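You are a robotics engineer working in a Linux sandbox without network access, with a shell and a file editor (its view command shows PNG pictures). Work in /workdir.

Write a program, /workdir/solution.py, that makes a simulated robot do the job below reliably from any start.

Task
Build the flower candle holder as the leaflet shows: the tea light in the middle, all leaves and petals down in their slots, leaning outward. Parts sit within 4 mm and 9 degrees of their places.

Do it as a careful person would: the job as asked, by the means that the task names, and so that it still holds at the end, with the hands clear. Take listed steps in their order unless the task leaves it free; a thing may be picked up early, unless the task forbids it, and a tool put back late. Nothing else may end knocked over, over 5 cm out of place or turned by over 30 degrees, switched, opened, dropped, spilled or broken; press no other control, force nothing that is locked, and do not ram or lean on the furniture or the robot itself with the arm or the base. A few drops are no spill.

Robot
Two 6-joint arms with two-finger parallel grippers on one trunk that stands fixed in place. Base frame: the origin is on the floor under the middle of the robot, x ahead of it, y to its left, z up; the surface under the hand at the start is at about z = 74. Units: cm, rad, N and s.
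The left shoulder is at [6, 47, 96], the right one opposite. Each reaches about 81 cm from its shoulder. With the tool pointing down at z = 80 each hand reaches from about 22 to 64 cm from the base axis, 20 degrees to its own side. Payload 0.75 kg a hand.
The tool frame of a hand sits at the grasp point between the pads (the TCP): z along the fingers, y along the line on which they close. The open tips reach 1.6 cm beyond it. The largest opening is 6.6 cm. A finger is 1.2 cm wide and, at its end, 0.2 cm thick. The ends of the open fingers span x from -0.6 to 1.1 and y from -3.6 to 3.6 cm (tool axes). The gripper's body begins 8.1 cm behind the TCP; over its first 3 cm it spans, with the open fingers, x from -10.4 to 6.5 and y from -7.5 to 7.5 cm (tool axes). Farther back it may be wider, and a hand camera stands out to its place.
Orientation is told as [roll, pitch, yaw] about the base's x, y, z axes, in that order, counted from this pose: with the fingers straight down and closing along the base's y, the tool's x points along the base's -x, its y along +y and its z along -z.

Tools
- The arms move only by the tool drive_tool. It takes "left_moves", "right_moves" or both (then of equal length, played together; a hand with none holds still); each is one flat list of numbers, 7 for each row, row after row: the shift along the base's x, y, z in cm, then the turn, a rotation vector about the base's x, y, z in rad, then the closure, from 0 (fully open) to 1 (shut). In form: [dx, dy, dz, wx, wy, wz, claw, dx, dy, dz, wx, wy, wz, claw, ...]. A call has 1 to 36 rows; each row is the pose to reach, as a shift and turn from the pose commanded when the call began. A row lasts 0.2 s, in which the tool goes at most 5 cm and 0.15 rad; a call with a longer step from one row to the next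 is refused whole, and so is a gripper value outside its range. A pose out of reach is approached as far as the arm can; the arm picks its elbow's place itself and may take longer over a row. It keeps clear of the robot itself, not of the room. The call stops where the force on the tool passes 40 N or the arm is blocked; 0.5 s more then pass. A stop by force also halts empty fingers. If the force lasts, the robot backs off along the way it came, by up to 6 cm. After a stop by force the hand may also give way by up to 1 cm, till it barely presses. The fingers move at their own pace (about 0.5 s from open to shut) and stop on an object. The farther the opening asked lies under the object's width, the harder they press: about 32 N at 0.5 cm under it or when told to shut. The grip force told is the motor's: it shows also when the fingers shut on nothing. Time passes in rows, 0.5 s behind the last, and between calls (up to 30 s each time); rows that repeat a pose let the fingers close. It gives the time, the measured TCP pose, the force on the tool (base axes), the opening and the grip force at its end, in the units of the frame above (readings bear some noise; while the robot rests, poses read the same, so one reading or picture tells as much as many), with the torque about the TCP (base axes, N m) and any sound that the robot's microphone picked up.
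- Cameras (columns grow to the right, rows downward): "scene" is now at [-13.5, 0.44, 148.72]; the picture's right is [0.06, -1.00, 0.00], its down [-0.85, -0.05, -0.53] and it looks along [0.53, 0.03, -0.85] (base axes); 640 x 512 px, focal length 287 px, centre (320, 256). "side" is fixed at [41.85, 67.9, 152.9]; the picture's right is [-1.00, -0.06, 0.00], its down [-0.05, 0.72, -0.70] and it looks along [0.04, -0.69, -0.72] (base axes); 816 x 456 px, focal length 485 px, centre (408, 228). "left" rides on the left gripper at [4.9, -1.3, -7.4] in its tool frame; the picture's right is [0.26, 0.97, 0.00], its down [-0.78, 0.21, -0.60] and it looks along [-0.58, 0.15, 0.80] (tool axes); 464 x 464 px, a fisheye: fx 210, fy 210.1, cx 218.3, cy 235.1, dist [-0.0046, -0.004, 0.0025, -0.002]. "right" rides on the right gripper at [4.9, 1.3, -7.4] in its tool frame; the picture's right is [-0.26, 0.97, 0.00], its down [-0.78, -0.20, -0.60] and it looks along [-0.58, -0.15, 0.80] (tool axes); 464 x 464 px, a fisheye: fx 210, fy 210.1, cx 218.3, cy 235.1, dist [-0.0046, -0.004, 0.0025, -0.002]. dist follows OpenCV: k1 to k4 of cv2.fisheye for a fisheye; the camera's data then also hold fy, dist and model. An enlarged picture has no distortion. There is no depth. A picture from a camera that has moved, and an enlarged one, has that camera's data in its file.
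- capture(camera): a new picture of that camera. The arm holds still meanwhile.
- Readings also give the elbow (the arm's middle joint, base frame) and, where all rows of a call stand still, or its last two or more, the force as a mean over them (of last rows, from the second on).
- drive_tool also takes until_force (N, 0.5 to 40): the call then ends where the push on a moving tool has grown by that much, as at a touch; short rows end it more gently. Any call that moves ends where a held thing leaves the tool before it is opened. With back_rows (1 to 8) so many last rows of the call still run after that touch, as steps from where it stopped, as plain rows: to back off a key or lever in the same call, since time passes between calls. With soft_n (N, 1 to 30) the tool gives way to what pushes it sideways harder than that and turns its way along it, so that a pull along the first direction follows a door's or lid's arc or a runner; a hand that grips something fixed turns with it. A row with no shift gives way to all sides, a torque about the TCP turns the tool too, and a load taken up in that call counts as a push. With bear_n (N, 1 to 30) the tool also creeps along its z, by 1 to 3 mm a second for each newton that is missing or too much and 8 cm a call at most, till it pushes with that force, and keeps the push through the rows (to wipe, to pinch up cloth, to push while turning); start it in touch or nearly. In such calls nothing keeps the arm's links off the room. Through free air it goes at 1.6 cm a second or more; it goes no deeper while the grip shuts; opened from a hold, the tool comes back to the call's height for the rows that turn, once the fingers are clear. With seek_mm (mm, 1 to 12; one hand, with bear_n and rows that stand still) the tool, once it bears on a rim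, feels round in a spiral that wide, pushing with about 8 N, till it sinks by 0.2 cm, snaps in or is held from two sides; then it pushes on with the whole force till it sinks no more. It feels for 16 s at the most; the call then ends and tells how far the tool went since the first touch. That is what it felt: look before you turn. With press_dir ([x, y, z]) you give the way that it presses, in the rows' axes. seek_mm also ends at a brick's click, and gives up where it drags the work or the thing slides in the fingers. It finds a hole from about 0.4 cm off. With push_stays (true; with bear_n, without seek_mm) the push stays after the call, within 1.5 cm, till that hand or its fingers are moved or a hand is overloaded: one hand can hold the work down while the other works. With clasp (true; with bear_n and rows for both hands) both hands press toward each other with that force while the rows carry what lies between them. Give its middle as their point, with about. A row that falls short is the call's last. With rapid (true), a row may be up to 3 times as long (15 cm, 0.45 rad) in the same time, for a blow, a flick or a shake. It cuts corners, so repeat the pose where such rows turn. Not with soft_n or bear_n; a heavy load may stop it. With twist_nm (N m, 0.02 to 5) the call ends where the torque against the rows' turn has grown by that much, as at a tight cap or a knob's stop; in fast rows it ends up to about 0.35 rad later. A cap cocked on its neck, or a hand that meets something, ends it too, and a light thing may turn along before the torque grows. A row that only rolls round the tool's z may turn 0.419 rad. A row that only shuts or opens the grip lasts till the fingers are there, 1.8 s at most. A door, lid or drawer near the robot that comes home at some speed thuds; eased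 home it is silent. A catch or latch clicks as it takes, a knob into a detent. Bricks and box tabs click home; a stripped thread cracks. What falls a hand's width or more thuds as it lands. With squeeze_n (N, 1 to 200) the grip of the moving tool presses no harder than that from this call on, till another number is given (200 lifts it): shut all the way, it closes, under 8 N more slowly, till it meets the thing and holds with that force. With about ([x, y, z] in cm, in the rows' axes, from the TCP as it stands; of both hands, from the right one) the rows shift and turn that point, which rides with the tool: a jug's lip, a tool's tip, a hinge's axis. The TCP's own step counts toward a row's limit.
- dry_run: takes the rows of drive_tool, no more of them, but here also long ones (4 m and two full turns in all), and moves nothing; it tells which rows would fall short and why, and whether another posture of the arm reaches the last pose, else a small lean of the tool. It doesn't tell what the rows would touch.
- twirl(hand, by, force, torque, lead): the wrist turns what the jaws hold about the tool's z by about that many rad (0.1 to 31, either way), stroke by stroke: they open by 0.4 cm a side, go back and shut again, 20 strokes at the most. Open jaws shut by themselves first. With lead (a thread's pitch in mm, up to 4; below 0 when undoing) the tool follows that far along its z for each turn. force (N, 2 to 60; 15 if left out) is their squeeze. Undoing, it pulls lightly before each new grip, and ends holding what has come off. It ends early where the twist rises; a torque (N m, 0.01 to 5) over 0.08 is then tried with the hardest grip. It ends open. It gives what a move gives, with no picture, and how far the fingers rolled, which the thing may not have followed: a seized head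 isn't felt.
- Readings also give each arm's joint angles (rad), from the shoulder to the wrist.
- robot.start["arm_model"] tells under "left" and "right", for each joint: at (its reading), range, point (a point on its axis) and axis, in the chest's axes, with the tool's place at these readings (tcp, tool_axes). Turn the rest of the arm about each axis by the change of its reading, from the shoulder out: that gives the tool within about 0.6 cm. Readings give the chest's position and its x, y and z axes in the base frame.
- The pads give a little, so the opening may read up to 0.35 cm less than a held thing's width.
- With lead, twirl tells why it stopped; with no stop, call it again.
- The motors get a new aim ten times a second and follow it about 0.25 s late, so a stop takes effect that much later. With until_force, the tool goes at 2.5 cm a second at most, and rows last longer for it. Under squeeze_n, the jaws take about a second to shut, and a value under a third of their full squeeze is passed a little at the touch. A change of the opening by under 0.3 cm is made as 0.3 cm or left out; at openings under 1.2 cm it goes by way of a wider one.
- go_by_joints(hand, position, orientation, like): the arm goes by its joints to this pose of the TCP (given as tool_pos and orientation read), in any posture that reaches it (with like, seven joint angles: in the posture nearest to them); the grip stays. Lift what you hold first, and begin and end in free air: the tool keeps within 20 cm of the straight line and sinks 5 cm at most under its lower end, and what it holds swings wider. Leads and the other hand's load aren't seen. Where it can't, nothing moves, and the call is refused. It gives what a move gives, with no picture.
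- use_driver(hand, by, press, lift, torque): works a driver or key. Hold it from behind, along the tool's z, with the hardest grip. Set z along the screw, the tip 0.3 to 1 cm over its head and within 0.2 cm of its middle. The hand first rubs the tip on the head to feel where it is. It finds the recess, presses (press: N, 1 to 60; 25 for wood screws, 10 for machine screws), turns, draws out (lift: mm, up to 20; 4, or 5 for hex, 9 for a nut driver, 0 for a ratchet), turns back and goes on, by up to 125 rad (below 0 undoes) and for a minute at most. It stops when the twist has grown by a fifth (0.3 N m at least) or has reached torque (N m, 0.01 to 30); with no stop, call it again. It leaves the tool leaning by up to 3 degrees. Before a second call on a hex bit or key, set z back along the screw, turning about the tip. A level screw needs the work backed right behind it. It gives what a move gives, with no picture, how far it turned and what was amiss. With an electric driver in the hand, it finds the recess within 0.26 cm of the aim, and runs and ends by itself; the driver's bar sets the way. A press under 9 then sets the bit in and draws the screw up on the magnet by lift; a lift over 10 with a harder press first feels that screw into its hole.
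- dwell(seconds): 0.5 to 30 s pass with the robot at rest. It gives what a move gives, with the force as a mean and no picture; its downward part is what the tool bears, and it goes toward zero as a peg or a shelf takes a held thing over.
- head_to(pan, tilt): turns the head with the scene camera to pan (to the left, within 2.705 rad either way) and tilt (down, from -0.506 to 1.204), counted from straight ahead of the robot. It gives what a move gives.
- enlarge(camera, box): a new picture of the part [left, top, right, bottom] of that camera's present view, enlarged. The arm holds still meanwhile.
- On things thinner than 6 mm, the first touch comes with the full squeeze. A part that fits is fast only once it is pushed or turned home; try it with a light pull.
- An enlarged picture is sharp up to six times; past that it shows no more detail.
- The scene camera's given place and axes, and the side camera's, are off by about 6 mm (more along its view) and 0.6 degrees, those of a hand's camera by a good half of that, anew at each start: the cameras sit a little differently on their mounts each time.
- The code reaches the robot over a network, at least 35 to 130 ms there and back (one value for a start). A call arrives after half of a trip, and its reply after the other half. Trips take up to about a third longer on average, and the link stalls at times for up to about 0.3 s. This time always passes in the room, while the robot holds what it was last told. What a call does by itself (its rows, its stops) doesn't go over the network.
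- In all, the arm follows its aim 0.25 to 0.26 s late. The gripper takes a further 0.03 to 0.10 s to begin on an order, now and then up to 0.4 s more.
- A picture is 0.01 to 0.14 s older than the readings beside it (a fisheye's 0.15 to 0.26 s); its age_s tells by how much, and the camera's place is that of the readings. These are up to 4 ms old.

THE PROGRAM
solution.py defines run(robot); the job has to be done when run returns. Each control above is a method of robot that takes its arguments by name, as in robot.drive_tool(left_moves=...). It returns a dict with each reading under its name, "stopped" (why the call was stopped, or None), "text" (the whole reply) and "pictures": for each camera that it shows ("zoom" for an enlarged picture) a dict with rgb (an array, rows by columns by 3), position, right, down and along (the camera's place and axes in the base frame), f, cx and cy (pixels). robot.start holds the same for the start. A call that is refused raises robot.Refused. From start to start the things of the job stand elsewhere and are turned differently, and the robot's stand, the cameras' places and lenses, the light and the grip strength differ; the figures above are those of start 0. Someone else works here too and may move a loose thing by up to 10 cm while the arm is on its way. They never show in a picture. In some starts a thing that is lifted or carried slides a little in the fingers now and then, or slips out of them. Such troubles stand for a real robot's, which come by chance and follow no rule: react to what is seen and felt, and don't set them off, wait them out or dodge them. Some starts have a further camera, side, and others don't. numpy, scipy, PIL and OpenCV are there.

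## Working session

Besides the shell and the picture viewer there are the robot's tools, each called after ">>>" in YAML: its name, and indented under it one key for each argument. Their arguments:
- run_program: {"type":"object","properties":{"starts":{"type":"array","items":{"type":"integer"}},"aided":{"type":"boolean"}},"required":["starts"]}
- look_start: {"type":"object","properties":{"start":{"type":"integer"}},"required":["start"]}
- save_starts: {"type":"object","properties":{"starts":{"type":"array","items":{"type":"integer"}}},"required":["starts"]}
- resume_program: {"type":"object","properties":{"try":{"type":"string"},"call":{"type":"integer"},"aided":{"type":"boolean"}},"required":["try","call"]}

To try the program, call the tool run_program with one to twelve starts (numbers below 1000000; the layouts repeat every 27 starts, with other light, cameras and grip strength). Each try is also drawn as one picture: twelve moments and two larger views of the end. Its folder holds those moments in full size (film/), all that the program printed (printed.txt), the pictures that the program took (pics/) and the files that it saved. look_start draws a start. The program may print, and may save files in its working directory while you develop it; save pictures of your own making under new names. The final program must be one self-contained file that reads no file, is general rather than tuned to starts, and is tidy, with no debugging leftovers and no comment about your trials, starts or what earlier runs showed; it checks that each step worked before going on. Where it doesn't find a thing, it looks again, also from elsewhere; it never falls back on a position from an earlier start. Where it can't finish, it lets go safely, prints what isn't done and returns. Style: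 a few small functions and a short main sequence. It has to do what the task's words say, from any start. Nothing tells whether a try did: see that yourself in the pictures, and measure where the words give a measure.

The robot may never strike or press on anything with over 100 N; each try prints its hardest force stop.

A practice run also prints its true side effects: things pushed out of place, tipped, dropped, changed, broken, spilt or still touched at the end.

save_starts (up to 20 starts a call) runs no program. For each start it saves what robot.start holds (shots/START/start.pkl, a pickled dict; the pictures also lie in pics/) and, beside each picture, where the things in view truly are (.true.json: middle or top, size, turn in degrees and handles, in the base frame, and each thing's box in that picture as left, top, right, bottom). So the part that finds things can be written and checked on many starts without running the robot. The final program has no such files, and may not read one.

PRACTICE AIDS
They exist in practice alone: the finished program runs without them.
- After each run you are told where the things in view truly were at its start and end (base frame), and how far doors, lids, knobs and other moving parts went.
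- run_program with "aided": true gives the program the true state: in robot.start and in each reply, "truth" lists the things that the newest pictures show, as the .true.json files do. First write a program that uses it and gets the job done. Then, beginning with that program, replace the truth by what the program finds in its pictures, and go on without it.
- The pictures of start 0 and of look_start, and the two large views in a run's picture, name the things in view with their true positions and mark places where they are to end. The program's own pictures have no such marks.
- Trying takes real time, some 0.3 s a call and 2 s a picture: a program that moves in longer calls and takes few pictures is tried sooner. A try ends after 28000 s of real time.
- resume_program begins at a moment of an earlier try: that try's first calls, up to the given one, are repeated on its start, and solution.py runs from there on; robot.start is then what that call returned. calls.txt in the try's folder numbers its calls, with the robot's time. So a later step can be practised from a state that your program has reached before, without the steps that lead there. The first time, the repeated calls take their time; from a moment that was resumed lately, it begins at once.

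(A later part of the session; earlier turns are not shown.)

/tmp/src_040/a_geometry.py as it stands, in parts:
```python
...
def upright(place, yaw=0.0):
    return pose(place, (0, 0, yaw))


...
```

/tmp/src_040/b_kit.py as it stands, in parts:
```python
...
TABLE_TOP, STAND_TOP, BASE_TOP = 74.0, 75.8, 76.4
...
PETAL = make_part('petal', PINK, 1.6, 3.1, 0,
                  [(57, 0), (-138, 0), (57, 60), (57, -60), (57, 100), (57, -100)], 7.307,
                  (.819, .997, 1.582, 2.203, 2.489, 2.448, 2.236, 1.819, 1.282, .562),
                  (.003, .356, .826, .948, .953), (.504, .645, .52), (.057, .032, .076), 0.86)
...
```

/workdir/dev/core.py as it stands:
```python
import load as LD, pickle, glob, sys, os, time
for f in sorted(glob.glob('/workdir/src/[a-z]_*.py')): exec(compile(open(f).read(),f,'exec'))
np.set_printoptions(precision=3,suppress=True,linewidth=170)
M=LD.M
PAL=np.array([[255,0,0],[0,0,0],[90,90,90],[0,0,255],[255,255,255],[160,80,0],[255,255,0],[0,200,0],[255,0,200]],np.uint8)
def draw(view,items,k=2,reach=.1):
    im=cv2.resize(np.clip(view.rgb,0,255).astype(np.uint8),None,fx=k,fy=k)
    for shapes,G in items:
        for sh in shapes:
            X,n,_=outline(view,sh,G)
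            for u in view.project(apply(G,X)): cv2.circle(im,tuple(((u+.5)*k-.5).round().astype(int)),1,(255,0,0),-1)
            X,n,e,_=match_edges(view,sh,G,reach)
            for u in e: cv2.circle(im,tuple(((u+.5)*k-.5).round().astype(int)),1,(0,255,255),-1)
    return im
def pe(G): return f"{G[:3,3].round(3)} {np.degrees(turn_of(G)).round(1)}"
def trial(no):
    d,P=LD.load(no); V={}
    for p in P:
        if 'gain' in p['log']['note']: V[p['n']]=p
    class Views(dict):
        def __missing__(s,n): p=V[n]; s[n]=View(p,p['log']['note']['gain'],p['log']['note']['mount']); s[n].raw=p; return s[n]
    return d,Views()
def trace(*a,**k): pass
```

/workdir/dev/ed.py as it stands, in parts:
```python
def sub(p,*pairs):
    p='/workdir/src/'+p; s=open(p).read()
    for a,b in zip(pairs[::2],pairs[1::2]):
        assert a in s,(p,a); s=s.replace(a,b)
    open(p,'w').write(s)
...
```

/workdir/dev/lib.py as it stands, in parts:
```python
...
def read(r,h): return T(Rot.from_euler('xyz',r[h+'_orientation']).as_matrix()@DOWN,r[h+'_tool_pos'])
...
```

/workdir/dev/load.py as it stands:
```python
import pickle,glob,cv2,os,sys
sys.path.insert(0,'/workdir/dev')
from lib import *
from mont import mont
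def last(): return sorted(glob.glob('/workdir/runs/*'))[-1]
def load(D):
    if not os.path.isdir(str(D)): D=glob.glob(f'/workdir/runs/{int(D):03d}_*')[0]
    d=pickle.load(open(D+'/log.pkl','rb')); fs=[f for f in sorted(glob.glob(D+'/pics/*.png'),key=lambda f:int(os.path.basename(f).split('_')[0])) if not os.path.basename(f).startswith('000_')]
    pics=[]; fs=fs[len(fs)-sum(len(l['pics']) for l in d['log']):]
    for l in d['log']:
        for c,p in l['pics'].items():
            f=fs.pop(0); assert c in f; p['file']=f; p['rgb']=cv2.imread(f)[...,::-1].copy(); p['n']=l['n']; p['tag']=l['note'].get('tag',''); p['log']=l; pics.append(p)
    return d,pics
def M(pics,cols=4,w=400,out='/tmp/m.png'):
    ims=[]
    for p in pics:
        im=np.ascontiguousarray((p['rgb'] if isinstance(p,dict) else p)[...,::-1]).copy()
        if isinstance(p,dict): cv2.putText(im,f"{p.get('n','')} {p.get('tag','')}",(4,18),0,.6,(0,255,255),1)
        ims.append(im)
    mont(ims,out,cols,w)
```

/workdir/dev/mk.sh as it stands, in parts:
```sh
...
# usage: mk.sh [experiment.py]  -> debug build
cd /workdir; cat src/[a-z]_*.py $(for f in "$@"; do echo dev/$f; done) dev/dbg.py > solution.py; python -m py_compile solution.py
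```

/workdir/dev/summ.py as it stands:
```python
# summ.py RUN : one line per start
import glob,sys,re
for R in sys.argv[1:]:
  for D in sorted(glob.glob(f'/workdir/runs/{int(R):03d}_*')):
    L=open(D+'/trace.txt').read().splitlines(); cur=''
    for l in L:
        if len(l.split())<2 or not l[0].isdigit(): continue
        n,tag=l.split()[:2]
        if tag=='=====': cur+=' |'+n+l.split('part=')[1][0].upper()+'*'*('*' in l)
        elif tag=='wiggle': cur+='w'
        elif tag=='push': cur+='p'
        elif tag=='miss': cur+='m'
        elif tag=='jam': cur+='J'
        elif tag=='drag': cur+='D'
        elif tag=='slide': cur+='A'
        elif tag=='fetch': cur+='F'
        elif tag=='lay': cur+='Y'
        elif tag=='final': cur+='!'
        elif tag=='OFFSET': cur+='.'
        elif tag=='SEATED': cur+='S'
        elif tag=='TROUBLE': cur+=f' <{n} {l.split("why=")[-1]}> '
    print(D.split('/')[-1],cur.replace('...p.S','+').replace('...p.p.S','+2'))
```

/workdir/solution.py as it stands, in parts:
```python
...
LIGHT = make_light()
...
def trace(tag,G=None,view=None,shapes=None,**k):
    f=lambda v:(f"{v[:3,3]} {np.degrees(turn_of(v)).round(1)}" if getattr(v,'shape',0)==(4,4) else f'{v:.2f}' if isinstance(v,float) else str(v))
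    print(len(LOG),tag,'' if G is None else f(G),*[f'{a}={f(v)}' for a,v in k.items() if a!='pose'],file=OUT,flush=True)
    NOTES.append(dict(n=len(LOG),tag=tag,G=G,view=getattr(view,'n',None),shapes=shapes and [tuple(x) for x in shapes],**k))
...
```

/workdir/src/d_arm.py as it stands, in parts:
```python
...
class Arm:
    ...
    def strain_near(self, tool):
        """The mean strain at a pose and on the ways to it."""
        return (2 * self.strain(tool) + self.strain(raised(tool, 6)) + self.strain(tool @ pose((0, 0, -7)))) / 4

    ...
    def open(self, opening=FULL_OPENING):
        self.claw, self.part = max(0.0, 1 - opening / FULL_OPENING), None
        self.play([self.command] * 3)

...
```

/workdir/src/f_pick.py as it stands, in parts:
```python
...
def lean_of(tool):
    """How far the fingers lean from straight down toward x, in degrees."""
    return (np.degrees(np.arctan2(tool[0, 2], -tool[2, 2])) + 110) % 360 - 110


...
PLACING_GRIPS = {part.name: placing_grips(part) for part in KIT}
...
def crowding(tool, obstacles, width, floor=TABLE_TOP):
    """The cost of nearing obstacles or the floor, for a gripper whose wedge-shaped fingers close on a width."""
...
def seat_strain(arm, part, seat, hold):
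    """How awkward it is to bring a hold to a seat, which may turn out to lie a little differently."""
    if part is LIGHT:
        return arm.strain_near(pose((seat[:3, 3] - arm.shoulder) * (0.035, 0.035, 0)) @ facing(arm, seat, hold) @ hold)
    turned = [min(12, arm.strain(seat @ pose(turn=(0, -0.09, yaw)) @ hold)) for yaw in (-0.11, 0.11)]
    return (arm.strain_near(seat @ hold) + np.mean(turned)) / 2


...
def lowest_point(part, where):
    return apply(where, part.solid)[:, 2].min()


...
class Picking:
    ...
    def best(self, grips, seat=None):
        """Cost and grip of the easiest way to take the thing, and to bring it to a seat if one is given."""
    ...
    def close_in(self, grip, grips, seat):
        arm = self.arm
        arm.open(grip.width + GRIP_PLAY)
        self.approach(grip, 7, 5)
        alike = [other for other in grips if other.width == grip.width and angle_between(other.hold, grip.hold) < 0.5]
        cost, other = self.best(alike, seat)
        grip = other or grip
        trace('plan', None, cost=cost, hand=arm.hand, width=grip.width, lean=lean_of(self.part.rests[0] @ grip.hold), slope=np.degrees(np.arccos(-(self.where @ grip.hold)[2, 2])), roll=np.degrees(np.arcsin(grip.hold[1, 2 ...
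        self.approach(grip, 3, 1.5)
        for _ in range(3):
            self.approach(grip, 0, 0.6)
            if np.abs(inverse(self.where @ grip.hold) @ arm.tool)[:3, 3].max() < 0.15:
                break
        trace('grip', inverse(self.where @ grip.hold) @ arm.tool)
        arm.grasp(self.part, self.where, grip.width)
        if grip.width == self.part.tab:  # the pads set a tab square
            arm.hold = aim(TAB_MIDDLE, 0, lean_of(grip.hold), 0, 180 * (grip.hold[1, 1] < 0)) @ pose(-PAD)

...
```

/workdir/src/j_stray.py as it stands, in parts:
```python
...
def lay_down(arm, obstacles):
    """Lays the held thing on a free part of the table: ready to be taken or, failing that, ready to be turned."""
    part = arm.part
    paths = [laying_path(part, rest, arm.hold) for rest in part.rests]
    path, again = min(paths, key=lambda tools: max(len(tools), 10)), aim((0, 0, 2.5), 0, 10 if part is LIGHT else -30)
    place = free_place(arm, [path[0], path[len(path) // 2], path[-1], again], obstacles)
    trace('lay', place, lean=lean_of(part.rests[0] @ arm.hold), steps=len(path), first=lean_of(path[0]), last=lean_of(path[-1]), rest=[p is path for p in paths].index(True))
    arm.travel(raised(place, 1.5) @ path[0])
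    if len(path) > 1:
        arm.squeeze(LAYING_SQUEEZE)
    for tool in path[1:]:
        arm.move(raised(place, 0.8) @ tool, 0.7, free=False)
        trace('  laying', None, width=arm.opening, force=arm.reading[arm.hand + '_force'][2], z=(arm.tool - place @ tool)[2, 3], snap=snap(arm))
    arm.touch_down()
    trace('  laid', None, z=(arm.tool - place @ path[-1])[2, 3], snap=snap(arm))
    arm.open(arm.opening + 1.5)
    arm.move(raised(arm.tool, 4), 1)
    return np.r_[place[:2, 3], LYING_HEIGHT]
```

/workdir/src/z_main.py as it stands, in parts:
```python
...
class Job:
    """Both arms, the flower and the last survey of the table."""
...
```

```bash
cd /workdir; python dev/summ.py 44; grep "=====\|plan\|lay \|SEATED\|final\|survey" runs/044_start22/trace.txt | cut -c1-150
```

```text
044_start22  |20P*FY |52P*FY |85P*FY |116P* <131 the fingers have missed the petal>  |141P*FY |172P*...m..p.S!!!
16 survey  base=[35.5 -0.5 76.4] stock=[0, 0, 0] strays=[0, 0, [[48.0, -40.0]]]
20 =====  part=petal* cost=4.00 number=None ready=True hand=right
25 plan  cost=0.00 hand=right width=5.00 lean=3.00 slope=2.85 roll=0.00 flip=False crowd=0
33 lay [ 46. -40.  74.] [ 0.  0. 30.] lean=2.90 steps=1 first=2.90 last=2.90 rest=0
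52 =====  part=petal* cost=12.01 number=None ready=True hand=right
57 plan  cost=0.01 hand=right width=5.00 lean=3.00 slope=4.56 roll=0.00 flip=False crowd=0
65 lay [ 46. -40.  74.] [ 0.  0. 30.] lean=3.00 steps=1 first=3.00 last=3.00 rest=0
85 =====  part=petal* cost=20.01 number=None ready=True hand=right
90 plan  cost=0.01 hand=right width=5.00 lean=3.00 slope=4.29 roll=0.00 flip=False crowd=0
98 lay [ 46. -40.  74.] [ 0.  0. 30.] lean=2.44 steps=1 first=2.44 last=2.44 rest=0
116 =====  part=petal* cost=23.28 number=3 ready=True hand=right
121 plan  cost=19.44 hand=right width=5.00 lean=-38.83 slope=40.02 roll=7.61 flip=False crowd=13.11
137 survey  base=[35.5 -0.5 76.4] stock=[0, 0, 0] strays=[0, 0, [[45.0, -40.0]]]
141 =====  part=petal* cost=4.01 number=None ready=True hand=right
146 plan  cost=0.01 hand=right width=1.60 lean=3.00 slope=3.56 roll=0.00 flip=True crowd=0
154 lay [ 43. -44.  74.] [ 0.  0. 45.] lean=3.00 steps=1 first=3.00 last=3.00 rest=0
172 =====  part=petal* cost=11.12 number=3 ready=True hand=right
177 plan  cost=8.81 hand=right width=5.00 lean=-39.00 slope=41.56 roll=0.00 flip=False crowd=6.34
211 SEATED [0.03 0.   0.01] [0.3 3.5 0.1] share=0.92
216 final  shows=[0.75]
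216 final  shows=[1.   0.87 0.3  0.4  0.37]
216 final  shows=[0.97 1.   0.9  0.73 1.  ]
```

```bash
cd /workdir/dev; cat > _r4.py <<'EOF'
from core import *
class R: pass
d=pickle.load(open('/workdir/shots/0/start.pkl','rb')); r=R(); r.start=d
J=Job(r); arms=J.arms
d,V=trial('/workdir/runs/044_start22')
F=J.flower; F.pose=upright((35.6,0,BASE_TOP),np.radians(20)); seat=J.seat(PETAL,3); print(pe(seat))
for x in d['notes']:
    if x['tag']=='lying':
        W=x['G']; print(x['n'],pe(W),x['tilt'],x['roll']); a=arms[1]; rows=[]
        for g in PLACING_GRIPS['petal']:
            t=W@g.hold
            rows.append((g.cost,a.strain_near(t),seat_strain(a,PETAL,seat,g.hold),crowding(t,np.array([[0,0,0.]]),g.width,lowest_point(PETAL,W)),lean_of(g.hold),np.degrees(np.arcsin(g.hold[1,2]))))
        rows.sort(key=lambda r:sum(r[:4])); print(np.array(rows[:2]).round(1))
for yaw in range(0,360,15):
    seat=upright((35.6,0,BASE_TOP),np.radians(yaw))@PETAL.slots[0]
    print(yaw,[[round(float(min(g.cost+seat_strain(a,PETAL,seat,g.hold) for g in PLACING_GRIPS['petal'] if lean_of(g.hold)>lo)),1) for lo in (0,20,28)] for a in arms])
EOF
python _r4.py
```

```text
[33.867 -2.57  76.4  ] [  -0.   -0. -124.]
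20 [ 49.257 -44.581  75.101] [-56.2  42.4  93.4] 61.74767954843917 -0.45042549068258103
[[ 1.3  0.   1.  11.3 18.2  7.6]
 [ 1.3  0.   3.7 10.4 18.2 -7.6]]
52 [ 42.615 -42.419  74.769] [-18.   56.   24.7] 58.314439880074616 -3.5897054665502113
[[ 1.3  0.3  1.   5.2 18.2  7.6]
 [ 1.5  0.2  1.   5.1 18.   0. ]]
85 [ 42.228 -42.476  74.794] [-18.   56.2  24.7] 58.50683951419991 -3.564638748929358
[[ 1.3  0.2  1.   5.5 18.2  7.6]
 [ 1.5  0.1  1.   5.5 18.   0. ]]
116 [ 42.074 -42.278  74.801] [-18.5  56.2  25.5] 58.64829161120682 -3.6004526087939537
[[ 1.3  0.2  1.   5.9 18.2  7.6]
 [ 1.5  0.1  1.   5.8 18.   0. ]]
141 [ 42.599 -42.87   74.9  ] [-24.1  55.1  36.3] 58.96264736252473 -3.0921173684894776
[[ 1.3  0.1  1.   6.2 18.2  7.6]
 [ 1.5  0.   1.   7.  18.   0. ]]
172 [ 40.459 -47.894  75.018] [-25.7  55.6  37.9] 59.954634556549124 -3.3553319593113597
[[ 1.3  0.   1.   8.9 18.2  7.6]
 [ 1.5  0.   1.   9.3 18.   0. ]]
0 [[0.0, 0.0, 0.6], [0.0, 0.0, 0.6]]
15 [[0.0, 0.0, 0.6], [0.0, 0.0, 0.6]]
30 [[0.0, 0.0, 0.6], [0.0, 0.0, 0.6]]
45 [[0.0, 0.0, 0.8], [0.0, 0.0, 0.7]]
60 [[0.2, 0.2, 1.5], [0.0, 0.0, 0.8]]
75 [[0.3, 0.5, 2.2], [0.0, 0.0, 0.7]]
90 [[0.4, 1.0, inf], [0.0, 0.0, 0.6]]
105 [[0.7, 3.6, inf], [0.0, 0.0, 0.6]]
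120 [[2.1, inf, inf], [0.0, 0.0, 0.6]]
135 [[0.9, 4.4, inf], [0.0, 0.0, 0.6]]
150 [[0.5, 1.1, inf], [0.0, 0.0, 0.7]]
165 [[0.3, 0.9, 3.6], [0.1, 0.1, 0.9]]
180 [[0.2, 0.2, 1.6], [0.2, 0.2, 1.6]]
195 [[0.1, 0.1, 0.9], [0.3, 0.9, 3.6]]
210 [[0.0, 0.0, 0.7], [0.5, 1.1, inf]]
225 [[0.0, 0.0, 0.6], [0.9, 4.3, inf]]
240 [[0.0, 0.0, 0.6], [2.1, inf, inf]]
255 [[0.0, 0.0, 0.6], [0.7, 3.6, inf]]
270 [[0.0, 0.0, 0.6], [0.4, 1.0, inf]]
285 [[0.0, 0.0, 0.7], [0.3, 0.5, 2.2]]
300 [[0.0, 0.0, 0.8], [0.2, 0.2, 1.5]]
315 [[0.0, 0.0, 0.7], [0.0, 0.0, 0.8]]
330 [[0.0, 0.0, 0.6], [0.0, 0.0, 0.6]]
345 [[0.0, 0.0, 0.6], [0.0, 0.0, 0.6]]
```

```bash
cd /workdir/dev; cat > _e.py <<'EOF'
from ed import *
sub('j_stray.py','10 if part is LIGHT else -30)','10 if part is LIGHT else -38)')
sub('f_pick.py','''        cost, other = self.best(alike, seat)
        grip = other or grip
        trace('plan', None, cost=cost,''','''        grip = self.best(alike, seat)[1] or grip
        trace('plan', None, cost=self.best([grip], seat)[0],''')
EOF
python _e.py; cat > strip.py <<'EOF'
import ast,glob,re,collections
parts=[open(f).read().strip('\n') for f in sorted(glob.glob('/workdir/src/[a-z]_*.py'))]
s='\n\n\n'.join(parts)+'\n'; L=s.split('\n'); drop=set()
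def is_trace(n): return isinstance(n,ast.Expr) and isinstance(n.value,ast.Call) and getattr(n.value.func,'id','')=='trace'
for n in ast.walk(ast.parse(s)):
    if is_trace(n): drop|=set(range(n.lineno-1,n.end_lineno))
s='\n'.join(l for i,l in enumerate(L) if i not in drop)
s=re.sub(r'\n{4,}','\n\n\n',s)
open('/workdir/solution.py','w').write(s); T=ast.parse(s)
print(len(s.splitlines()),'lines')
for i,l in enumerate(s.splitlines(),1):
    if len(l)>120 or l!=l.rstrip() or re.search(r'trace|snap|truth|\bopen\(\s*[\'"]',l): print(i,len(l),l)
uses=collections.Counter([n.id for n in ast.walk(T) if isinstance(n,ast.Name) and isinstance(n.ctx,ast.Load)]+[n.attr for n in ast.walk(T) if isinstance(n,ast.Attribute) and isinstance(n.ctx,ast.Load)])
for n in ast.walk(T):
    if isinstance(n,(ast.FunctionDef,ast.ClassDef)):
        if not uses[n.name] and not n.name.startswith('__'): print('unused def',n.name)
    if isinstance(n,ast.FunctionDef):
        loads={m.id for m in ast.walk(n) if isinstance(m,ast.Name) and isinstance(m.ctx,ast.Load)}
        for v in {m.id for m in ast.walk(n) if isinstance(m,ast.Name) and isinstance(m.ctx,ast.Store)}|{a.arg for a in n.args.args}:
            if v not in loads and v not in('_','self'): print('unused local',n.name,v)
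    if isinstance(n,ast.Attribute) and isinstance(n.ctx,ast.Store) and not uses[n.attr]: print('unused attr',n.attr)
for st in T.body:
    if isinstance(st,ast.Assign):
        for m in ast.walk(st):
            if isinstance(m,ast.Name) and isinstance(m.ctx,ast.Store) and not uses[m.id]: print('unused global',m.id)
    if isinstance(st,(ast.Import,ast.ImportFrom)):
        for a in st.names:
            if not uses[a.asname or a.name]: print('unused import',a.name)
import builtins
defined={m.id for m in ast.walk(T) if isinstance(m,ast.Name) and isinstance(m.ctx,ast.Store)}|{m.name for m in ast.walk(T) if isinstance(m,(ast.FunctionDef,ast.ClassDef,ast.ExceptHandler))}|{m.arg for m in ast.walk(T) if isinstance(m,ast.arg)}|{m.asname or m.name for m in ast.walk(T) if isinstance(m,ast.alias)}|set(dir(builtins))
print('undefined',{m.id for m in ast.walk(T) if isinstance(m,ast.Name)}-defined)
exec(compile(s,'solution','exec'),{})
EOF
python strip.py; cp ../solution.py /tmp/clean_044.py
cd ..; sh dev/mk.sh; rm -rf /tmp/src_045; cp -r src /tmp/src_045
```

```text
1466 lines
unused def run
undefined set()
```

>>> run_program:
  starts: [27,28,31,32,33,34,38,51,52,53,29,30]
  aided: true

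```text
start 27: the program ran to its end; ended at 839 s after 554 calls; force stops 0; side effects: none; picture: runs/045_start27/film.png
truly, at the start (base frame, cm): flower base middle [50.5, -2.2, 75.2], turned -96.0 degrees; yellow tea light middle [36.7, -0.3, 74.7], turned -90.0 degrees; clay leaf middle [44.1, 34.0, 77.0], turned -89.0 degrees; clay leaf middle [44.3, 26.0, 77.0], turned -89.0 degrees; clay leaf middle [44.5, 18.1, 77.0], turned -89.0 degrees; clay leaf middle [53.2, 30.3, 77.0], turned -89.0 degrees; clay leaf middle [53.4, 22.3, 77.0], turned -89.0 degrees; clay petal middle [59.5, -15.8, 77.8], turned -117.0 degrees; clay petal middle [55.9, -22.9, 77.9], turned -117.0 degrees; clay petal middle [52.3, -30.1, 77.8], turned -117.0 degrees; clay petal middle [65.8, -23.4, 77.8], turned -117.0 degrees; clay petal middle [62.2, -30.5, 77.8], turned -117.0 degrees; leaf stand middle [46.5, 26.1, 74.9], turned -89.0 degrees; petal stand middle [58.0, -24.0, 74.9], turned -117.0 degrees
truly, at the end (base frame, cm): flower base middle [33.6, -1.1, 75.2], turned -94.0 degrees; yellow tea light middle [33.6, -1.2, 76.4], turned -100.0 degrees; clay leaf middle [31.8, 5.8, 77.6], turned 14.0 degrees; clay leaf middle [30.9, -7.8, 77.6], turned 158.0 degrees; clay leaf middle [39.6, 2.7, 77.6], turned -58.0 degrees; clay leaf middle [26.4, -0.7, 77.6], turned 86.0 degrees; clay leaf middle [39.1, -5.7, 77.6], turned -130.0 degrees; clay petal middle [35.6, 3.7, 78.5], turned -22.0 degrees; clay petal middle [38.8, -1.5, 78.4], turned -94.0 degrees; clay petal middle [29.1, -3.9, 78.5], turned 122.0 degrees; clay petal middle [29.6, 2.2, 78.5], turned 50.0 degrees; clay petal middle [34.9, -6.2, 78.5], turned -166.0 degrees; leaf stand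 middle [46.2, 26.3, 74.9], turned -88.0 degrees; petal stand middle [58.0, -24.0, 74.9], turned -117.0 degrees
calls 554 pictures 201 clock [839.0] cpu 44

start 28: the program ran to its end; ended at 809 s after 543 calls; force stops 0; side effects: none; picture: runs/045_start28/film.png
truly, at the start (base frame, cm): flower base middle [52.8, 2.5, 75.2], turned -89.0 degrees; yellow tea light middle [40.3, 4.6, 74.7], turned -90.0 degrees; clay leaf middle [54.3, 33.2, 77.0], turned -81.0 degrees; clay leaf middle [55.5, 25.3, 77.0], turned -81.0 degrees; clay leaf middle [56.7, 17.4, 77.0], turned -81.0 degrees; clay leaf middle [63.8, 30.6, 77.0], turned -81.0 degrees; clay leaf middle [65.0, 22.7, 77.0], turned -81.0 degrees; clay petal middle [45.3, -8.6, 77.8], turned -100.0 degrees; clay petal middle [43.9, -16.5, 77.9], turned -100.0 degrees; clay petal middle [42.5, -24.4, 77.8], turned -100.0 degrees; clay petal middle [53.4, -14.1, 77.8], turned -100.0 degrees; clay petal middle [52.1, -22.0, 77.8], turned -100.0 degrees; petal stand middle [46.2, -16.9, 74.9], turned -100.0 degrees; leaf stand middle [57.7, 25.6, 74.9], turned -81.0 degrees
truly, at the end (base frame, cm): flower base middle [34.1, -0.4, 75.2], turned -90.0 degrees; yellow tea light middle [34.2, -0.5, 76.4], turned -105.0 degrees; clay leaf middle [31.9, 6.4, 77.6], turned 18.0 degrees; clay leaf middle [31.9, -7.3, 77.6], turned 162.0 degrees; clay leaf middle [39.9, 3.8, 77.6], turned -54.0 degrees; clay leaf middle [27.0, -0.5, 77.6], turned 90.0 degrees; clay leaf middle [39.9, -4.6, 77.6], turned -126.0 degrees; clay petal middle [29.9, 2.6, 78.5], turned 54.0 degrees; clay petal middle [35.7, 4.6, 78.5], turned -18.0 degrees; clay petal middle [39.4, -0.4, 78.4], turned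 -90.0 degrees; clay petal middle [29.9, -3.5, 78.5], turned 126.0 degrees; clay petal middle [35.8, -5.4, 78.5], turned -162.0 degrees; leaf stand middle [57.6, 25.6, 74.9], turned -81.0 degrees; petal stand middle [46.2, -16.5, 74.9], turned -101.0 degrees
calls 543 pictures 197 clock [808.5] cpu 43

start 31: the program ran to its end; ended at 800 s after 556 calls; force stops 0; side effects: none; picture: runs/045_start31/film.png
truly, at the start (base frame, cm): flower base middle [54.3, -2.0, 75.2], turned -95.0 degrees; yellow tea light middle [44.5, 9.7, 74.7], turned -121.0 degrees; clay leaf middle [37.5, 34.4, 77.0], turned -79.0 degrees; clay leaf middle [38.9, 26.5, 77.0], turned -79.0 degrees; clay leaf middle [40.4, 18.7, 77.0], turned -79.0 degrees; clay leaf middle [47.0, 32.1, 77.0], turned -79.0 degrees; clay leaf middle [48.5, 24.2, 77.0], turned -79.0 degrees; clay petal middle [49.8, -18.1, 77.8], turned -87.0 degrees; clay petal middle [50.1, -26.1, 77.9], turned -87.0 degrees; clay petal middle [50.5, -34.1, 77.8], turned -87.0 degrees; clay petal middle [59.0, -21.7, 77.8], turned -87.0 degrees; clay petal middle [59.3, -29.7, 77.8], turned -87.0 degrees; leaf stand middle [41.1, 26.9, 74.9], turned -79.0 degrees; petal stand middle [52.5, -26.0, 74.9], turned -87.0 degrees; leaflet middle [73.7, 19.4, 87.3], turned -86.0 degrees
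truly, at the end (base frame, cm): flower base middle [33.9, -0.9, 75.2], turned -89.0 degrees; yellow tea light middle [34.0, -0.9, 76.4], turned -96.0 degrees; clay leaf middle [31.6, 5.9, 77.6], turned 19.0 degrees; clay leaf middle [39.8, -5.0, 77.6], turned -125.0 degrees; clay leaf middle [31.9, -7.8, 77.6], turned 163.0 degrees; clay leaf middle [26.8, -1.1, 77.6], turned 91.0 degrees; clay leaf middle [39.6, 3.4, 77.6], turned -53.0 degrees; clay petal middle [29.6, 2.1, 78.5], turned 55.0 degrees; clay petal middle [35.4, 4.1, 78.5], turned -17.0 degrees; clay petal middle [29.7, -4.1, 78.5], turned 127.0 degrees; clay petal middle [35.6, -5.8, 78.5], turned -161.0 degrees; clay petal middle [39.2, -0.8, 78.4], turned -89.0 degrees; leaf stand middle [41.2, 26.9, 74.9], turned -79.0 degrees; petal stand middle [52.6, -26.1, 74.9], turned -87.0 degrees
calls 556 pictures 202 clock [799.9] cpu 42

start 32: the program ran to its end; ended at 724 s after 496 calls; force stops 0; side effects: none; picture: runs/045_start32/film.png
truly, at the start (base frame, cm): flower base middle [48.9, -2.0, 75.2], turned -107.0 degrees; yellow tea light middle [44.7, 15.7, 74.7], turned -120.0 degrees; clay leaf middle [54.5, 39.9, 77.0], turned -115.0 degrees; clay leaf middle [51.2, 32.6, 77.0], turned -115.0 degrees; clay leaf middle [47.8, 25.4, 77.0], turned -115.0 degrees; clay leaf middle [61.0, 32.5, 77.0], turned -115.0 degrees; clay leaf middle [57.7, 25.2, 77.0], turned -115.0 degrees; clay petal middle [54.2, -25.6, 77.8], turned -54.0 degrees; clay petal middle [58.9, -32.1, 77.9], turned -54.0 degrees; clay petal middle [63.6, -38.6, 77.8], turned -54.0 degrees; clay petal middle [63.9, -23.6, 77.8], turned -54.0 degrees; clay petal middle [68.5, -30.1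, 77.8], turned -54.0 degrees; leaf stand middle [53.2, 31.7, 74.9], turned -115.0 degrees; petal stand middle [60.8, -30.7, 74.9], turned -54.0 degrees
truly, at the end (base frame, cm): flower base middle [34.2, 1.0, 75.2], turned -101.0 degrees; yellow tea light middle [34.3, 0.9, 76.4], turned -134.0 degrees; clay leaf middle [30.8, -5.3, 77.6], turned 151.0 degrees; clay leaf middle [40.7, 4.0, 77.6], turned -65.0 degrees; clay leaf middle [27.2, 2.3, 77.6], turned 79.0 degrees; clay leaf middle [33.3, 8.1, 77.6], turned 7.0 degrees; clay leaf middle [39.1, -4.3, 77.6], turned -137.0 degrees; clay petal middle [39.4, 0.0, 78.4], turned -101.0 degrees; clay petal middle [29.5, -1.2, 78.5], turned 115.0 degrees; clay petal middle [34.9, -4.2, 78.5], turned -173.0 degrees; clay petal middle [36.7, 5.6, 78.5], turned -29.0 degrees; clay petal middle [30.6, 4.8, 78.5], turned 43.0 degrees; leaf stand middle [53.2, 31.8, 74.9], turned -115.0 degrees; petal stand middle [60.5, -31.0, 74.9], turned -55.0 degrees
calls 496 pictures 182 clock [723.8] cpu 38

start 33: the program ran to its end; ended at 703 s after 499 calls; force stops 0; side effects: none; picture: runs/045_start33/film.png
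truly, at the start (base frame, cm): flower base middle [46.9, 0.6, 75.2], turned -102.0 degrees; yellow tea light middle [47.4, 13.0, 74.7], turned -81.0 degrees; clay leaf middle [48.3, 36.8, 77.0], turned -104.0 degrees; clay leaf middle [46.4, 29.0, 77.0], turned -104.0 degrees; clay leaf middle [44.5, 21.2, 77.0], turned -104.0 degrees; clay leaf middle [56.1, 30.8, 77.0], turned -104.0 degrees; clay leaf middle [54.2, 23.0, 77.0], turned -104.0 degrees; clay petal middle [55.3, -19.7, 77.8], turned -90.0 degrees; clay petal middle [55.2, -27.7, 77.9], turned -90.0 degrees; clay petal middle [55.2, -35.7, 77.8], turned -90.0 degrees; clay petal middle [64.3, -23.8, 77.8], turned -90.0 degrees; clay petal middle [64.2, -31.8, 77.8], turned -90.0 degrees; leaf stand middle [48.6, 28.5, 74.9], turned -104.0 degrees; petal stand middle [57.6, -27.7, 74.9], turned -90.0 degrees
truly, at the end (base frame, cm): flower base middle [33.9, -0.5, 75.2], turned -99.0 degrees; yellow tea light middle [33.9, -0.5, 76.4], turned -101.0 degrees; clay leaf middle [26.8, 0.6, 77.6], turned 81.0 degrees; clay leaf middle [32.8, 6.6, 77.6], turned 9.0 degrees; clay leaf middle [40.3, 2.8, 77.6], turned -63.0 degrees; clay leaf middle [39.0, -5.5, 77.6], turned -135.0 degrees; clay leaf middle [30.7, -6.9, 77.6], turned 153.0 degrees; clay petal middle [30.2, 3.2, 78.5], turned 45.0 degrees; clay petal middle [36.3, 4.2, 78.5], turned -27.0 degrees; clay petal middle [39.1, -1.3, 78.4], turned -99.0 degrees; clay petal middle [34.8, -5.6, 78.5], turned -171.0 degrees; clay petal middle [29.2, -2.8, 78.5], turned 117.0 degrees; leaf stand middle [48.8, 28.5, 74.9], turned -103.0 degrees; petal stand middle [57.6, -27.7, 74.9], turned -90.0 degrees
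calls 499 pictures 183 clock [703.2] cpu 38

start 34: the program ran to its end; ended at 796 s after 544 calls; force stops 0; side effects: none; picture: runs/045_start34/film.png
truly, at the start (base frame, cm): flower base middle [51.7, 0.3, 75.2], turned -75.0 degrees; yellow tea light middle [33.8, 7.4, 74.7], turned -91.0 degrees; clay leaf middle [52.3, 36.1, 77.0], turned -108.0 degrees; clay leaf middle [49.9, 28.5, 77.0], turned -108.0 degrees; clay leaf middle [47.4, 20.8, 77.0], turned -108.0 degrees; clay leaf middle [59.6, 29.5, 77.0], turned -108.0 degrees; clay leaf middle [57.2, 21.9, 77.0], turned -108.0 degrees; clay petal middle [41.1, -17.0, 77.8], turned -53.0 degrees; clay petal middle [45.9, -23.4, 77.9], turned -53.0 degrees; clay petal middle [50.8, -29.7, 77.8], turned -53.0 degrees; clay petal middle [50.6, -14.7, 77.8], turned -53.0 degrees; clay petal middle [55.5, -21.0, 77.8], turned -53.0 degrees; petal stand middle [47.8, -21.9, 74.9], turned -53.0 degrees; leaf stand middle [52.0, 27.8, 74.9], turned -108.0 degrees
truly, at the end (base frame, cm): flower base middle [34.6, -1.3, 75.2], turned -75.0 degrees; yellow tea light middle [34.6, -1.4, 76.4], turned -102.0 degrees; clay leaf middle [30.6, 4.6, 77.6], turned 33.0 degrees; clay leaf middle [27.7, -3.3, 77.6], turned 105.0 degrees; clay leaf middle [34.3, -8.5, 77.6], turned 177.0 degrees; clay leaf middle [39.1, 4.2, 77.6], turned -39.0 degrees; clay leaf middle [41.3, -3.8, 77.6], turned -111.0 degrees; clay petal middle [31.3, -5.4, 78.5], turned 141.0 degrees; clay petal middle [37.5, -5.7, 78.5], turned -147.0 degrees; clay petal middle [39.6, 0.0, 78.4], turned -75.0 degrees; clay petal middle [29.7, 0.5, 78.5], turned 69.0 degrees; clay petal middle [34.8, 3.9, 78.5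], turned -3.0 degrees; leaf stand middle [52.0, 27.8, 74.9], turned -108.0 degrees; petal stand middle [47.6, -21.9, 74.9], turned -53.0 degrees
calls 544 pictures 198 clock [795.8] cpu 42

start 38: the program ran to its end; ended at 719 s after 504 calls; force stops 0; side effects: none; picture: runs/045_start38/film.png
truly, at the start (base frame, cm): flower base middle [49.1, 0.1, 75.2], turned -84.0 degrees; yellow tea light middle [43.3, 11.4, 74.7], turned -96.0 degrees; clay leaf middle [42.3, 35.2, 77.0], turned -100.0 degrees; clay leaf middle [40.9, 27.4, 77.0], turned -100.0 degrees; clay leaf middle [39.5, 19.5, 77.0], turned -100.0 degrees; clay leaf middle [50.5, 29.8, 77.0], turned -100.0 degrees; clay leaf middle [49.1, 21.9, 77.0], turned -100.0 degrees; clay petal middle [51.0, -20.6, 77.8], turned -59.0 degrees; clay petal middle [55.0, -27.5, 77.9], turned -59.0 degrees; clay petal middle [59.1, -34.4, 77.8], turned -59.0 degrees; clay petal middle [60.8, -19.5, 77.8], turned -59.0 degrees; clay petal middle [64.8, -26.4, 77.8], turned -59.0 degrees; leaf stand middle [43.1, 27.0, 74.9], turned -100.0 degrees; leaflet middle [69.1, 18.2, 87.3], turned -95.0 degrees
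truly, at the end (base frame, cm): flower base middle [34.2, -0.1, 75.2], turned -86.0 degrees; yellow tea light middle [34.3, -0.1, 76.4], turned -109.0 degrees; clay leaf middle [27.1, -0.5, 77.6], turned 94.0 degrees; clay leaf middle [31.6, 6.6, 77.6], turned 22.0 degrees; clay leaf middle [39.8, 4.5, 77.6], turned -50.0 degrees; clay leaf middle [40.3, -3.9, 77.6], turned -122.0 degrees; clay leaf middle [32.4, -7.0, 77.6], turned 166.0 degrees; clay petal middle [29.8, 2.8, 78.5], turned 58.0 degrees; clay petal middle [35.5, 5.0, 78.5], turned -14.0 degrees; clay petal middle [30.2, -3.4, 78.5], turned 130.0 degrees; clay petal middle [36.2, -4.9, 78.5], turned -158.0 degrees; clay petal middle [39.5, 0.2, 78.5], turned -86.0 degrees; leaf stand middle [43.4, 27.0, 74.9], turned -99.0 degrees; petal stand middle [57.0, -26.2, 74.9], turned -59.0 degrees
calls 504 pictures 185 clock [719.1] cpu 38

start 51: the program ran to its end; ended at 838 s after 549 calls; force stops 0; side effects: none; picture: runs/045_start51/film.png
truly, at the start (base frame, cm): flower base middle [48.3, -0.7, 75.2], turned -113.0 degrees; yellow tea light middle [32.4, 4.6, 74.7], turned -92.0 degrees; clay leaf middle [36.4, 35.1, 77.0], turned -50.0 degrees; clay leaf middle [41.5, 28.9, 77.0], turned -50.0 degrees; clay leaf middle [46.6, 22.8, 77.0], turned -50.0 degrees; clay leaf middle [45.9, 37.7, 77.0], turned -50.0 degrees; clay leaf middle [51.0, 31.6, 77.0], turned -50.0 degrees; clay petal middle [63.5, -19.1, 77.8], turned -105.0 degrees; clay petal middle [61.5, -26.9, 77.9], turned -105.0 degrees; clay petal middle [59.4, -34.6, 77.8], turned -105.0 degrees; clay petal middle [71.2, -25.3, 77.8], turned -105.0 degrees; clay petal middle [69.2, -33.0, 77.8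], turned -105.0 degrees; leaf stand middle [43.2, 30.3, 74.9], turned -50.0 degrees; leaflet middle [75.0, 36.4, 87.3], turned -109.0 degrees
truly, at the end (base frame, cm): flower base middle [33.2, -0.4, 75.2], turned -119.0 degrees; yellow tea light middle [33.3, -0.4, 76.4], turned -102.0 degrees; clay leaf middle [36.2, -6.9, 77.6], turned -155.0 degrees; clay leaf middle [27.9, -5.2, 77.6], turned 133.0 degrees; clay leaf middle [40.3, 0.4, 77.6], turned -83.0 degrees; clay leaf middle [27.0, 3.1, 77.6], turned 61.0 degrees; clay leaf middle [34.7, 6.6, 77.6], turned -11.0 degrees; clay petal middle [37.1, 3.1, 78.5], turned -47.0 degrees; clay petal middle [32.2, -5.5, 78.5], turned 169.0 degrees; clay petal middle [28.0, -1.0, 78.5], turned 97.0 degrees; clay petal middle [31.1, 4.4, 78.5], turned 25.0 degrees; clay petal middle [37.8, -3.0, 78.4], turned -119.0 degrees; leaf stand middle [43.6, 30.1, 74.9], turned -51.0 degrees; petal stand middle [63.2, -27.7, 74.9], turned -105.0 degrees; leaflet middle [75.0, 36.4, 87.3], turned -109.0 degrees
calls 549 pictures 201 clock [837.7] cpu 44

start 52: the program ran to its end; ended at 766 s after 539 calls; force stops 0; side effects: none; picture: runs/045_start52/film.png
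truly, at the start (base frame, cm): flower base middle [51.6, 1.5, 75.2], turned -97.0 degrees; yellow tea light middle [36.5, 6.9, 74.7], turned -103.0 degrees; clay leaf middle [56.7, 36.9, 77.0], turned -106.0 degrees; clay leaf middle [54.5, 29.2, 77.0], turned -106.0 degrees; clay leaf middle [52.3, 21.5, 77.0], turned -106.0 degrees; clay leaf middle [64.2, 30.6, 77.0], turned -106.0 degrees; clay leaf middle [62.1, 22.9, 77.0], turned -106.0 degrees; clay petal middle [53.6, -18.6, 77.8], turned -70.0 degrees; clay petal middle [56.3, -26.1, 77.9], turned -70.0 degrees; clay petal middle [59.1, -33.6, 77.8], turned -70.0 degrees; clay petal middle [63.4, -19.3, 77.8], turned -70.0 degrees; clay petal middle [66.2, -26.8, 77.8], turned -70.0 degrees; leaf stand middle [56.6, 28.6, 74.9], turned -106.0 degrees
truly, at the end (base frame, cm): flower base middle [33.5, -0.2, 75.2], turned -97.0 degrees; yellow tea light middle [33.5, -0.3, 76.4], turned -111.0 degrees; clay leaf middle [38.7, -5.1, 77.6], turned -133.0 degrees; clay leaf middle [30.5, -6.7, 77.6], turned 155.0 degrees; clay leaf middle [39.7, 3.3, 77.6], turned -61.0 degrees; clay leaf middle [32.1, 6.8, 77.6], turned 11.0 degrees; clay leaf middle [26.4, 0.6, 77.6], turned 83.0 degrees; clay petal middle [34.5, -5.4, 78.5], turned -169.0 degrees; clay petal middle [35.7, 4.5, 78.5], turned -25.0 degrees; clay petal middle [28.9, -2.8, 78.5], turned 119.0 degrees; clay petal middle [29.6, 3.3, 78.5], turned 47.0 degrees; clay petal middle [38.7, -0.8, 78.4], turned -97.0 degrees; leaf stand middle [56.7, 28.5, 74.9], turned -106.0 degrees; petal stand middle [58.3, -25.3, 74.9], turned -70.0 degrees
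calls 539 pictures 197 clock [766.4] cpu 41

start 53: the program ran to its end; ended at 789 s after 541 calls; force stops 0; side effects: none; picture: runs/045_start53/film.png
truly, at the start (base frame, cm): flower base middle [48.9, 0.5, 75.2], turned -117.0 degrees; yellow tea light middle [38.2, 14.8, 74.7], turned -98.0 degrees; clay leaf middle [55.7, 37.1, 77.0], turned -89.0 degrees; clay leaf middle [55.8, 29.1, 77.0], turned -89.0 degrees; clay leaf middle [55.9, 21.1, 77.0], turned -89.0 degrees; clay leaf middle [64.7, 33.2, 77.0], turned -89.0 degrees; clay leaf middle [64.8, 25.2, 77.0], turned -89.0 degrees; clay petal middle [45.7, -15.4, 77.8], turned -67.0 degrees; clay petal middle [48.9, -22.7, 77.9], turned -67.0 degrees; clay petal middle [52.1, -30.1, 77.8], turned -67.0 degrees; clay petal middle [55.6, -15.5, 77.8], turned -67.0 degrees; clay petal middle [58.7, -22.8, 77.8], turned -67.0 degrees; petal stand middle [51.1, -21.8, 74.9], turned -67.0 degrees; leaf stand middle [58.0, 29.1, 74.9], turned -89.0 degrees
truly, at the end (base frame, cm): flower base middle [33.8, -0.2, 75.2], turned -128.0 degrees; yellow tea light middle [33.9, -0.2, 76.4], turned -122.0 degrees; clay leaf middle [35.9, -7.1, 77.6], turned -164.0 degrees; clay leaf middle [28.0, -4.3, 77.6], turned 124.0 degrees; clay leaf middle [41.0, -0.4, 77.6], turned -91.0 degrees; clay leaf middle [36.2, 6.6, 77.6], turned -20.0 degrees; clay leaf middle [28.1, 4.1, 77.6], turned 52.0 degrees; clay petal middle [32.4, 4.8, 78.5], turned 17.0 degrees; clay petal middle [38.0, -3.4, 78.4], turned -128.0 degrees; clay petal middle [38.2, 2.8, 78.5], turned -56.0 degrees; clay petal middle [32.1, -5.1, 78.5], turned 160.0 degrees; clay petal middle [28.6, 0.0, 78.5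], turned 88.0 degrees; leaf stand middle [58.0, 29.3, 74.9], turned -89.0 degrees; petal stand middle [50.9, -21.9, 74.9], turned -66.0 degrees
calls 541 pictures 196 clock [789.3] cpu 41

start 29: the program ran to its end; ended at 844 s after 573 calls; force stops 0; side effects: none; picture: runs/045_start29/film.png
truly, at the start (base frame, cm): flower base middle [48.2, -3.1, 75.2], turned -61.0 degrees; yellow tea light middle [51.2, 13.2, 74.7], turned -68.0 degrees; clay leaf middle [46.7, 36.4, 77.0], turned -98.0 degrees; clay leaf middle [45.5, 28.5, 77.0], turned -98.0 degrees; clay leaf middle [44.4, 20.6, 77.0], turned -98.0 degrees; clay leaf middle [55.0, 31.2, 77.0], turned -98.0 degrees; clay leaf middle [53.9, 23.2, 77.0], turned -98.0 degrees; clay petal middle [46.6, -18.0, 77.8], turned -80.0 degrees; clay petal middle [47.9, -25.9, 77.9], turned -80.0 degrees; clay petal middle [49.3, -33.8, 77.8], turned -80.0 degrees; clay petal middle [56.1, -20.4, 77.8], turned -80.0 degrees; clay petal middle [57.5, -28.3, 77.8], turned -80.0 degrees; petal stand middle [50.2, -25.5, 74.9], turned -80.0 degrees; leaf stand middle [47.7, 28.2, 74.9], turned -98.0 degrees
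truly, at the end (base frame, cm): flower base middle [32.3, -2.7, 75.2], turned -64.0 degrees; yellow tea light middle [32.3, -2.7, 76.4], turned -107.0 degrees; clay leaf middle [27.4, 2.5, 77.6], turned 44.0 degrees; clay leaf middle [33.3, -9.8, 77.6], turned -172.0 degrees; clay leaf middle [25.9, -5.8, 77.6], turned 116.0 degrees; clay leaf middle [35.7, 3.7, 77.6], turned -28.0 degrees; clay leaf middle [39.4, -3.9, 77.6], turned -100.0 degrees; clay petal middle [27.2, -1.7, 78.5], turned 80.0 degrees; clay petal middle [31.6, 2.5, 78.5], turned 8.0 degrees; clay petal middle [37.1, -0.4, 78.4], turned -64.0 degrees; clay petal middle [29.9, -7.3, 78.5], turned 152.0 degrees; clay petal middle [36.0, -6.4, 78.5], turned -136.0 degrees; leaf stand middle [47.6, 27.9, 74.9], turned -98.0 degrees; petal stand middle [50.5, -25.6, 74.9], turned -80.0 degrees; leaflet middle [74.1, 39.9, 87.3], turned -77.0 degrees
calls 573 pictures 217 clock [844.4] cpu 46

start 30: the program ran to its end; ended at 808 s after 549 calls; force stops 0; side effects: none; picture: runs/045_start30/film.png
truly, at the start (base frame, cm): flower base middle [48.8, -1.0, 75.2], turned -85.0 degrees; yellow tea light middle [38.8, 14.0, 74.7], turned -107.0 degrees; clay leaf middle [52.0, 40.8, 77.0], turned -118.0 degrees; clay leaf middle [48.2, 33.8, 77.0], turned -118.0 degrees; clay leaf middle [44.4, 26.7, 77.0], turned -118.0 degrees; clay leaf middle [58.0, 33.0, 77.0], turned -118.0 degrees; clay leaf middle [54.3, 26.0, 77.0], turned -118.0 degrees; clay petal middle [61.5, -14.2, 77.8], turned -127.0 degrees; clay petal middle [56.6, -20.5, 77.9], turned -127.0 degrees; clay petal middle [51.7, -26.9, 77.8], turned -127.0 degrees; clay petal middle [66.2, -22.8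, 77.8], turned -127.0 degrees; clay petal middle [61.3, -29.2, 77.8], turned -127.0 degrees; leaf stand middle [50.2, 32.7, 74.9], turned -118.0 degrees; petal stand middle [58.5, -21.9, 74.9], turned -127.0 degrees; leaflet middle [77.9, 22.2, 87.3], turned -84.0 degrees
truly, at the end (base frame, cm): flower base middle [32.6, -1.1, 75.2], turned -85.0 degrees; yellow tea light middle [32.7, -1.1, 76.4], turned -94.0 degrees; clay leaf middle [25.5, -1.7, 77.6], turned 95.0 degrees; clay leaf middle [31.1, -8.1, 77.6], turned 167.0 degrees; clay leaf middle [29.8, 5.5, 77.6], turned 23.0 degrees; clay leaf middle [38.8, -4.8, 77.6], turned -121.0 degrees; clay leaf middle [38.0, 3.6, 77.6], turned -49.0 degrees; clay petal middle [33.8, 4.0, 78.5], turned -13.0 degrees; clay petal middle [37.9, -0.6, 78.4], turned -85.0 degrees; clay petal middle [28.7, -4.6, 78.5], turned 131.0 degrees; clay petal middle [34.7, -5.9, 78.5], turned -157.0 degrees; clay petal middle [28.1, 1.6, 78.5], turned 59.0 degrees; leaf stand middle [50.5, 32.7, 74.9], turned -119.0 degrees; petal stand middle [58.1, -21.8, 74.9], turned -128.0 degrees
calls 549 pictures 204 clock [808.0] cpu 44
```

```bash
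cd /workdir; ls; python dev/summ.py 45 | tail -80
```

```text
__pycache__
dev
pics
runs
shots
solution.py
src
start0
045_start27 AD |71T*...w.p.S |115L+ |156L...w.p.p.S |206L+ |247L+ |288L...m..p.S |336P+ |380P+ |421P+ |464P+ |507P+!!!
045_start28 AD |72T*...w.p.S |118L+ |159L+ |198L+ |237L+ |276L+ |315P+ |354P...m..p.S |402P+ |443P+ |482P...m..m..p.S!!!
045_start29 D |43T* <50 the tea light is not where it was>  |60T*+ |100L...w.p.S |147L+ |190L...m..p.S |242L...m..w.p.S |296L+ |335P...m..p.S |381P+ |424P...m..w.p.S |478P+ |521P...m..p.S!!!
045_start30 D |43T* <50 the tea light is not where it was>  |60T*...m..w.p.S |111L...w.p.S |156L...w.p.S |199L+ |238L+ |279L...w.p.S |324P...w.p.S |368P...m..p.S |418P+ |457P+ |498P...w.p.S!!!
045_start31 AD |73T*...m..m..w.p.S |131L+ |170L...w.p.S |215L...w.p.S |260L+ |301L+ |340P...m..w.p.S |390P+ |429P...w.p.S |474P+ |513P+!!!
045_start32 D |43T*+ |83L+ |124L+ |165L...w.p.S |208L+ |247L+ |286P+ |325P+ |366PJ+ |409P+ |450P+!!!
045_start33 D |43T*+ |83L+ |124L+ |163L...w.p.S |208L+ |247L+ |286P+ |327P...w.p.S |372P+ |411P...pS <446 the petal has shifted in the fingers>  |452P+!!!
045_start34 AD |66T*...m..p.S |111L...m..p.S |159L+ |200L...w.p.S |244L+ |287L+ |330P+ |374P...w.p.S |419P+ |458P+ |497P+!!!
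045_start38 D |43T*...w.p.S |89L+ |128L+ |167L+ |208L+ |249L+ |290PJ+ |333P...w.p.S |376P+ |418PJ+ |461P+!!!
045_start51 AD |66T*...w.p.S |108L+ |147L...w.p.S |194L+ |238L+ |281L+ |324P...m..w.p.S |376P+ |419P+ |458P...w.p.S |503P+!!!
045_start52 AD |68T*+ |108L...w.p.S |153L...w.p.S |196L...m..w.p.S |246L+ |289L...m..p.S |335P+ |378P+ |417P+ |458P+ |497P+!!!
045_start53 DD |65T*+ |105L...m..w.p.S |157L+ |196L+ |237L+ |280L...w.p.S |325P+ |368P...w.p.S |413P+ |456P...w.p.S |499P+!!!
```

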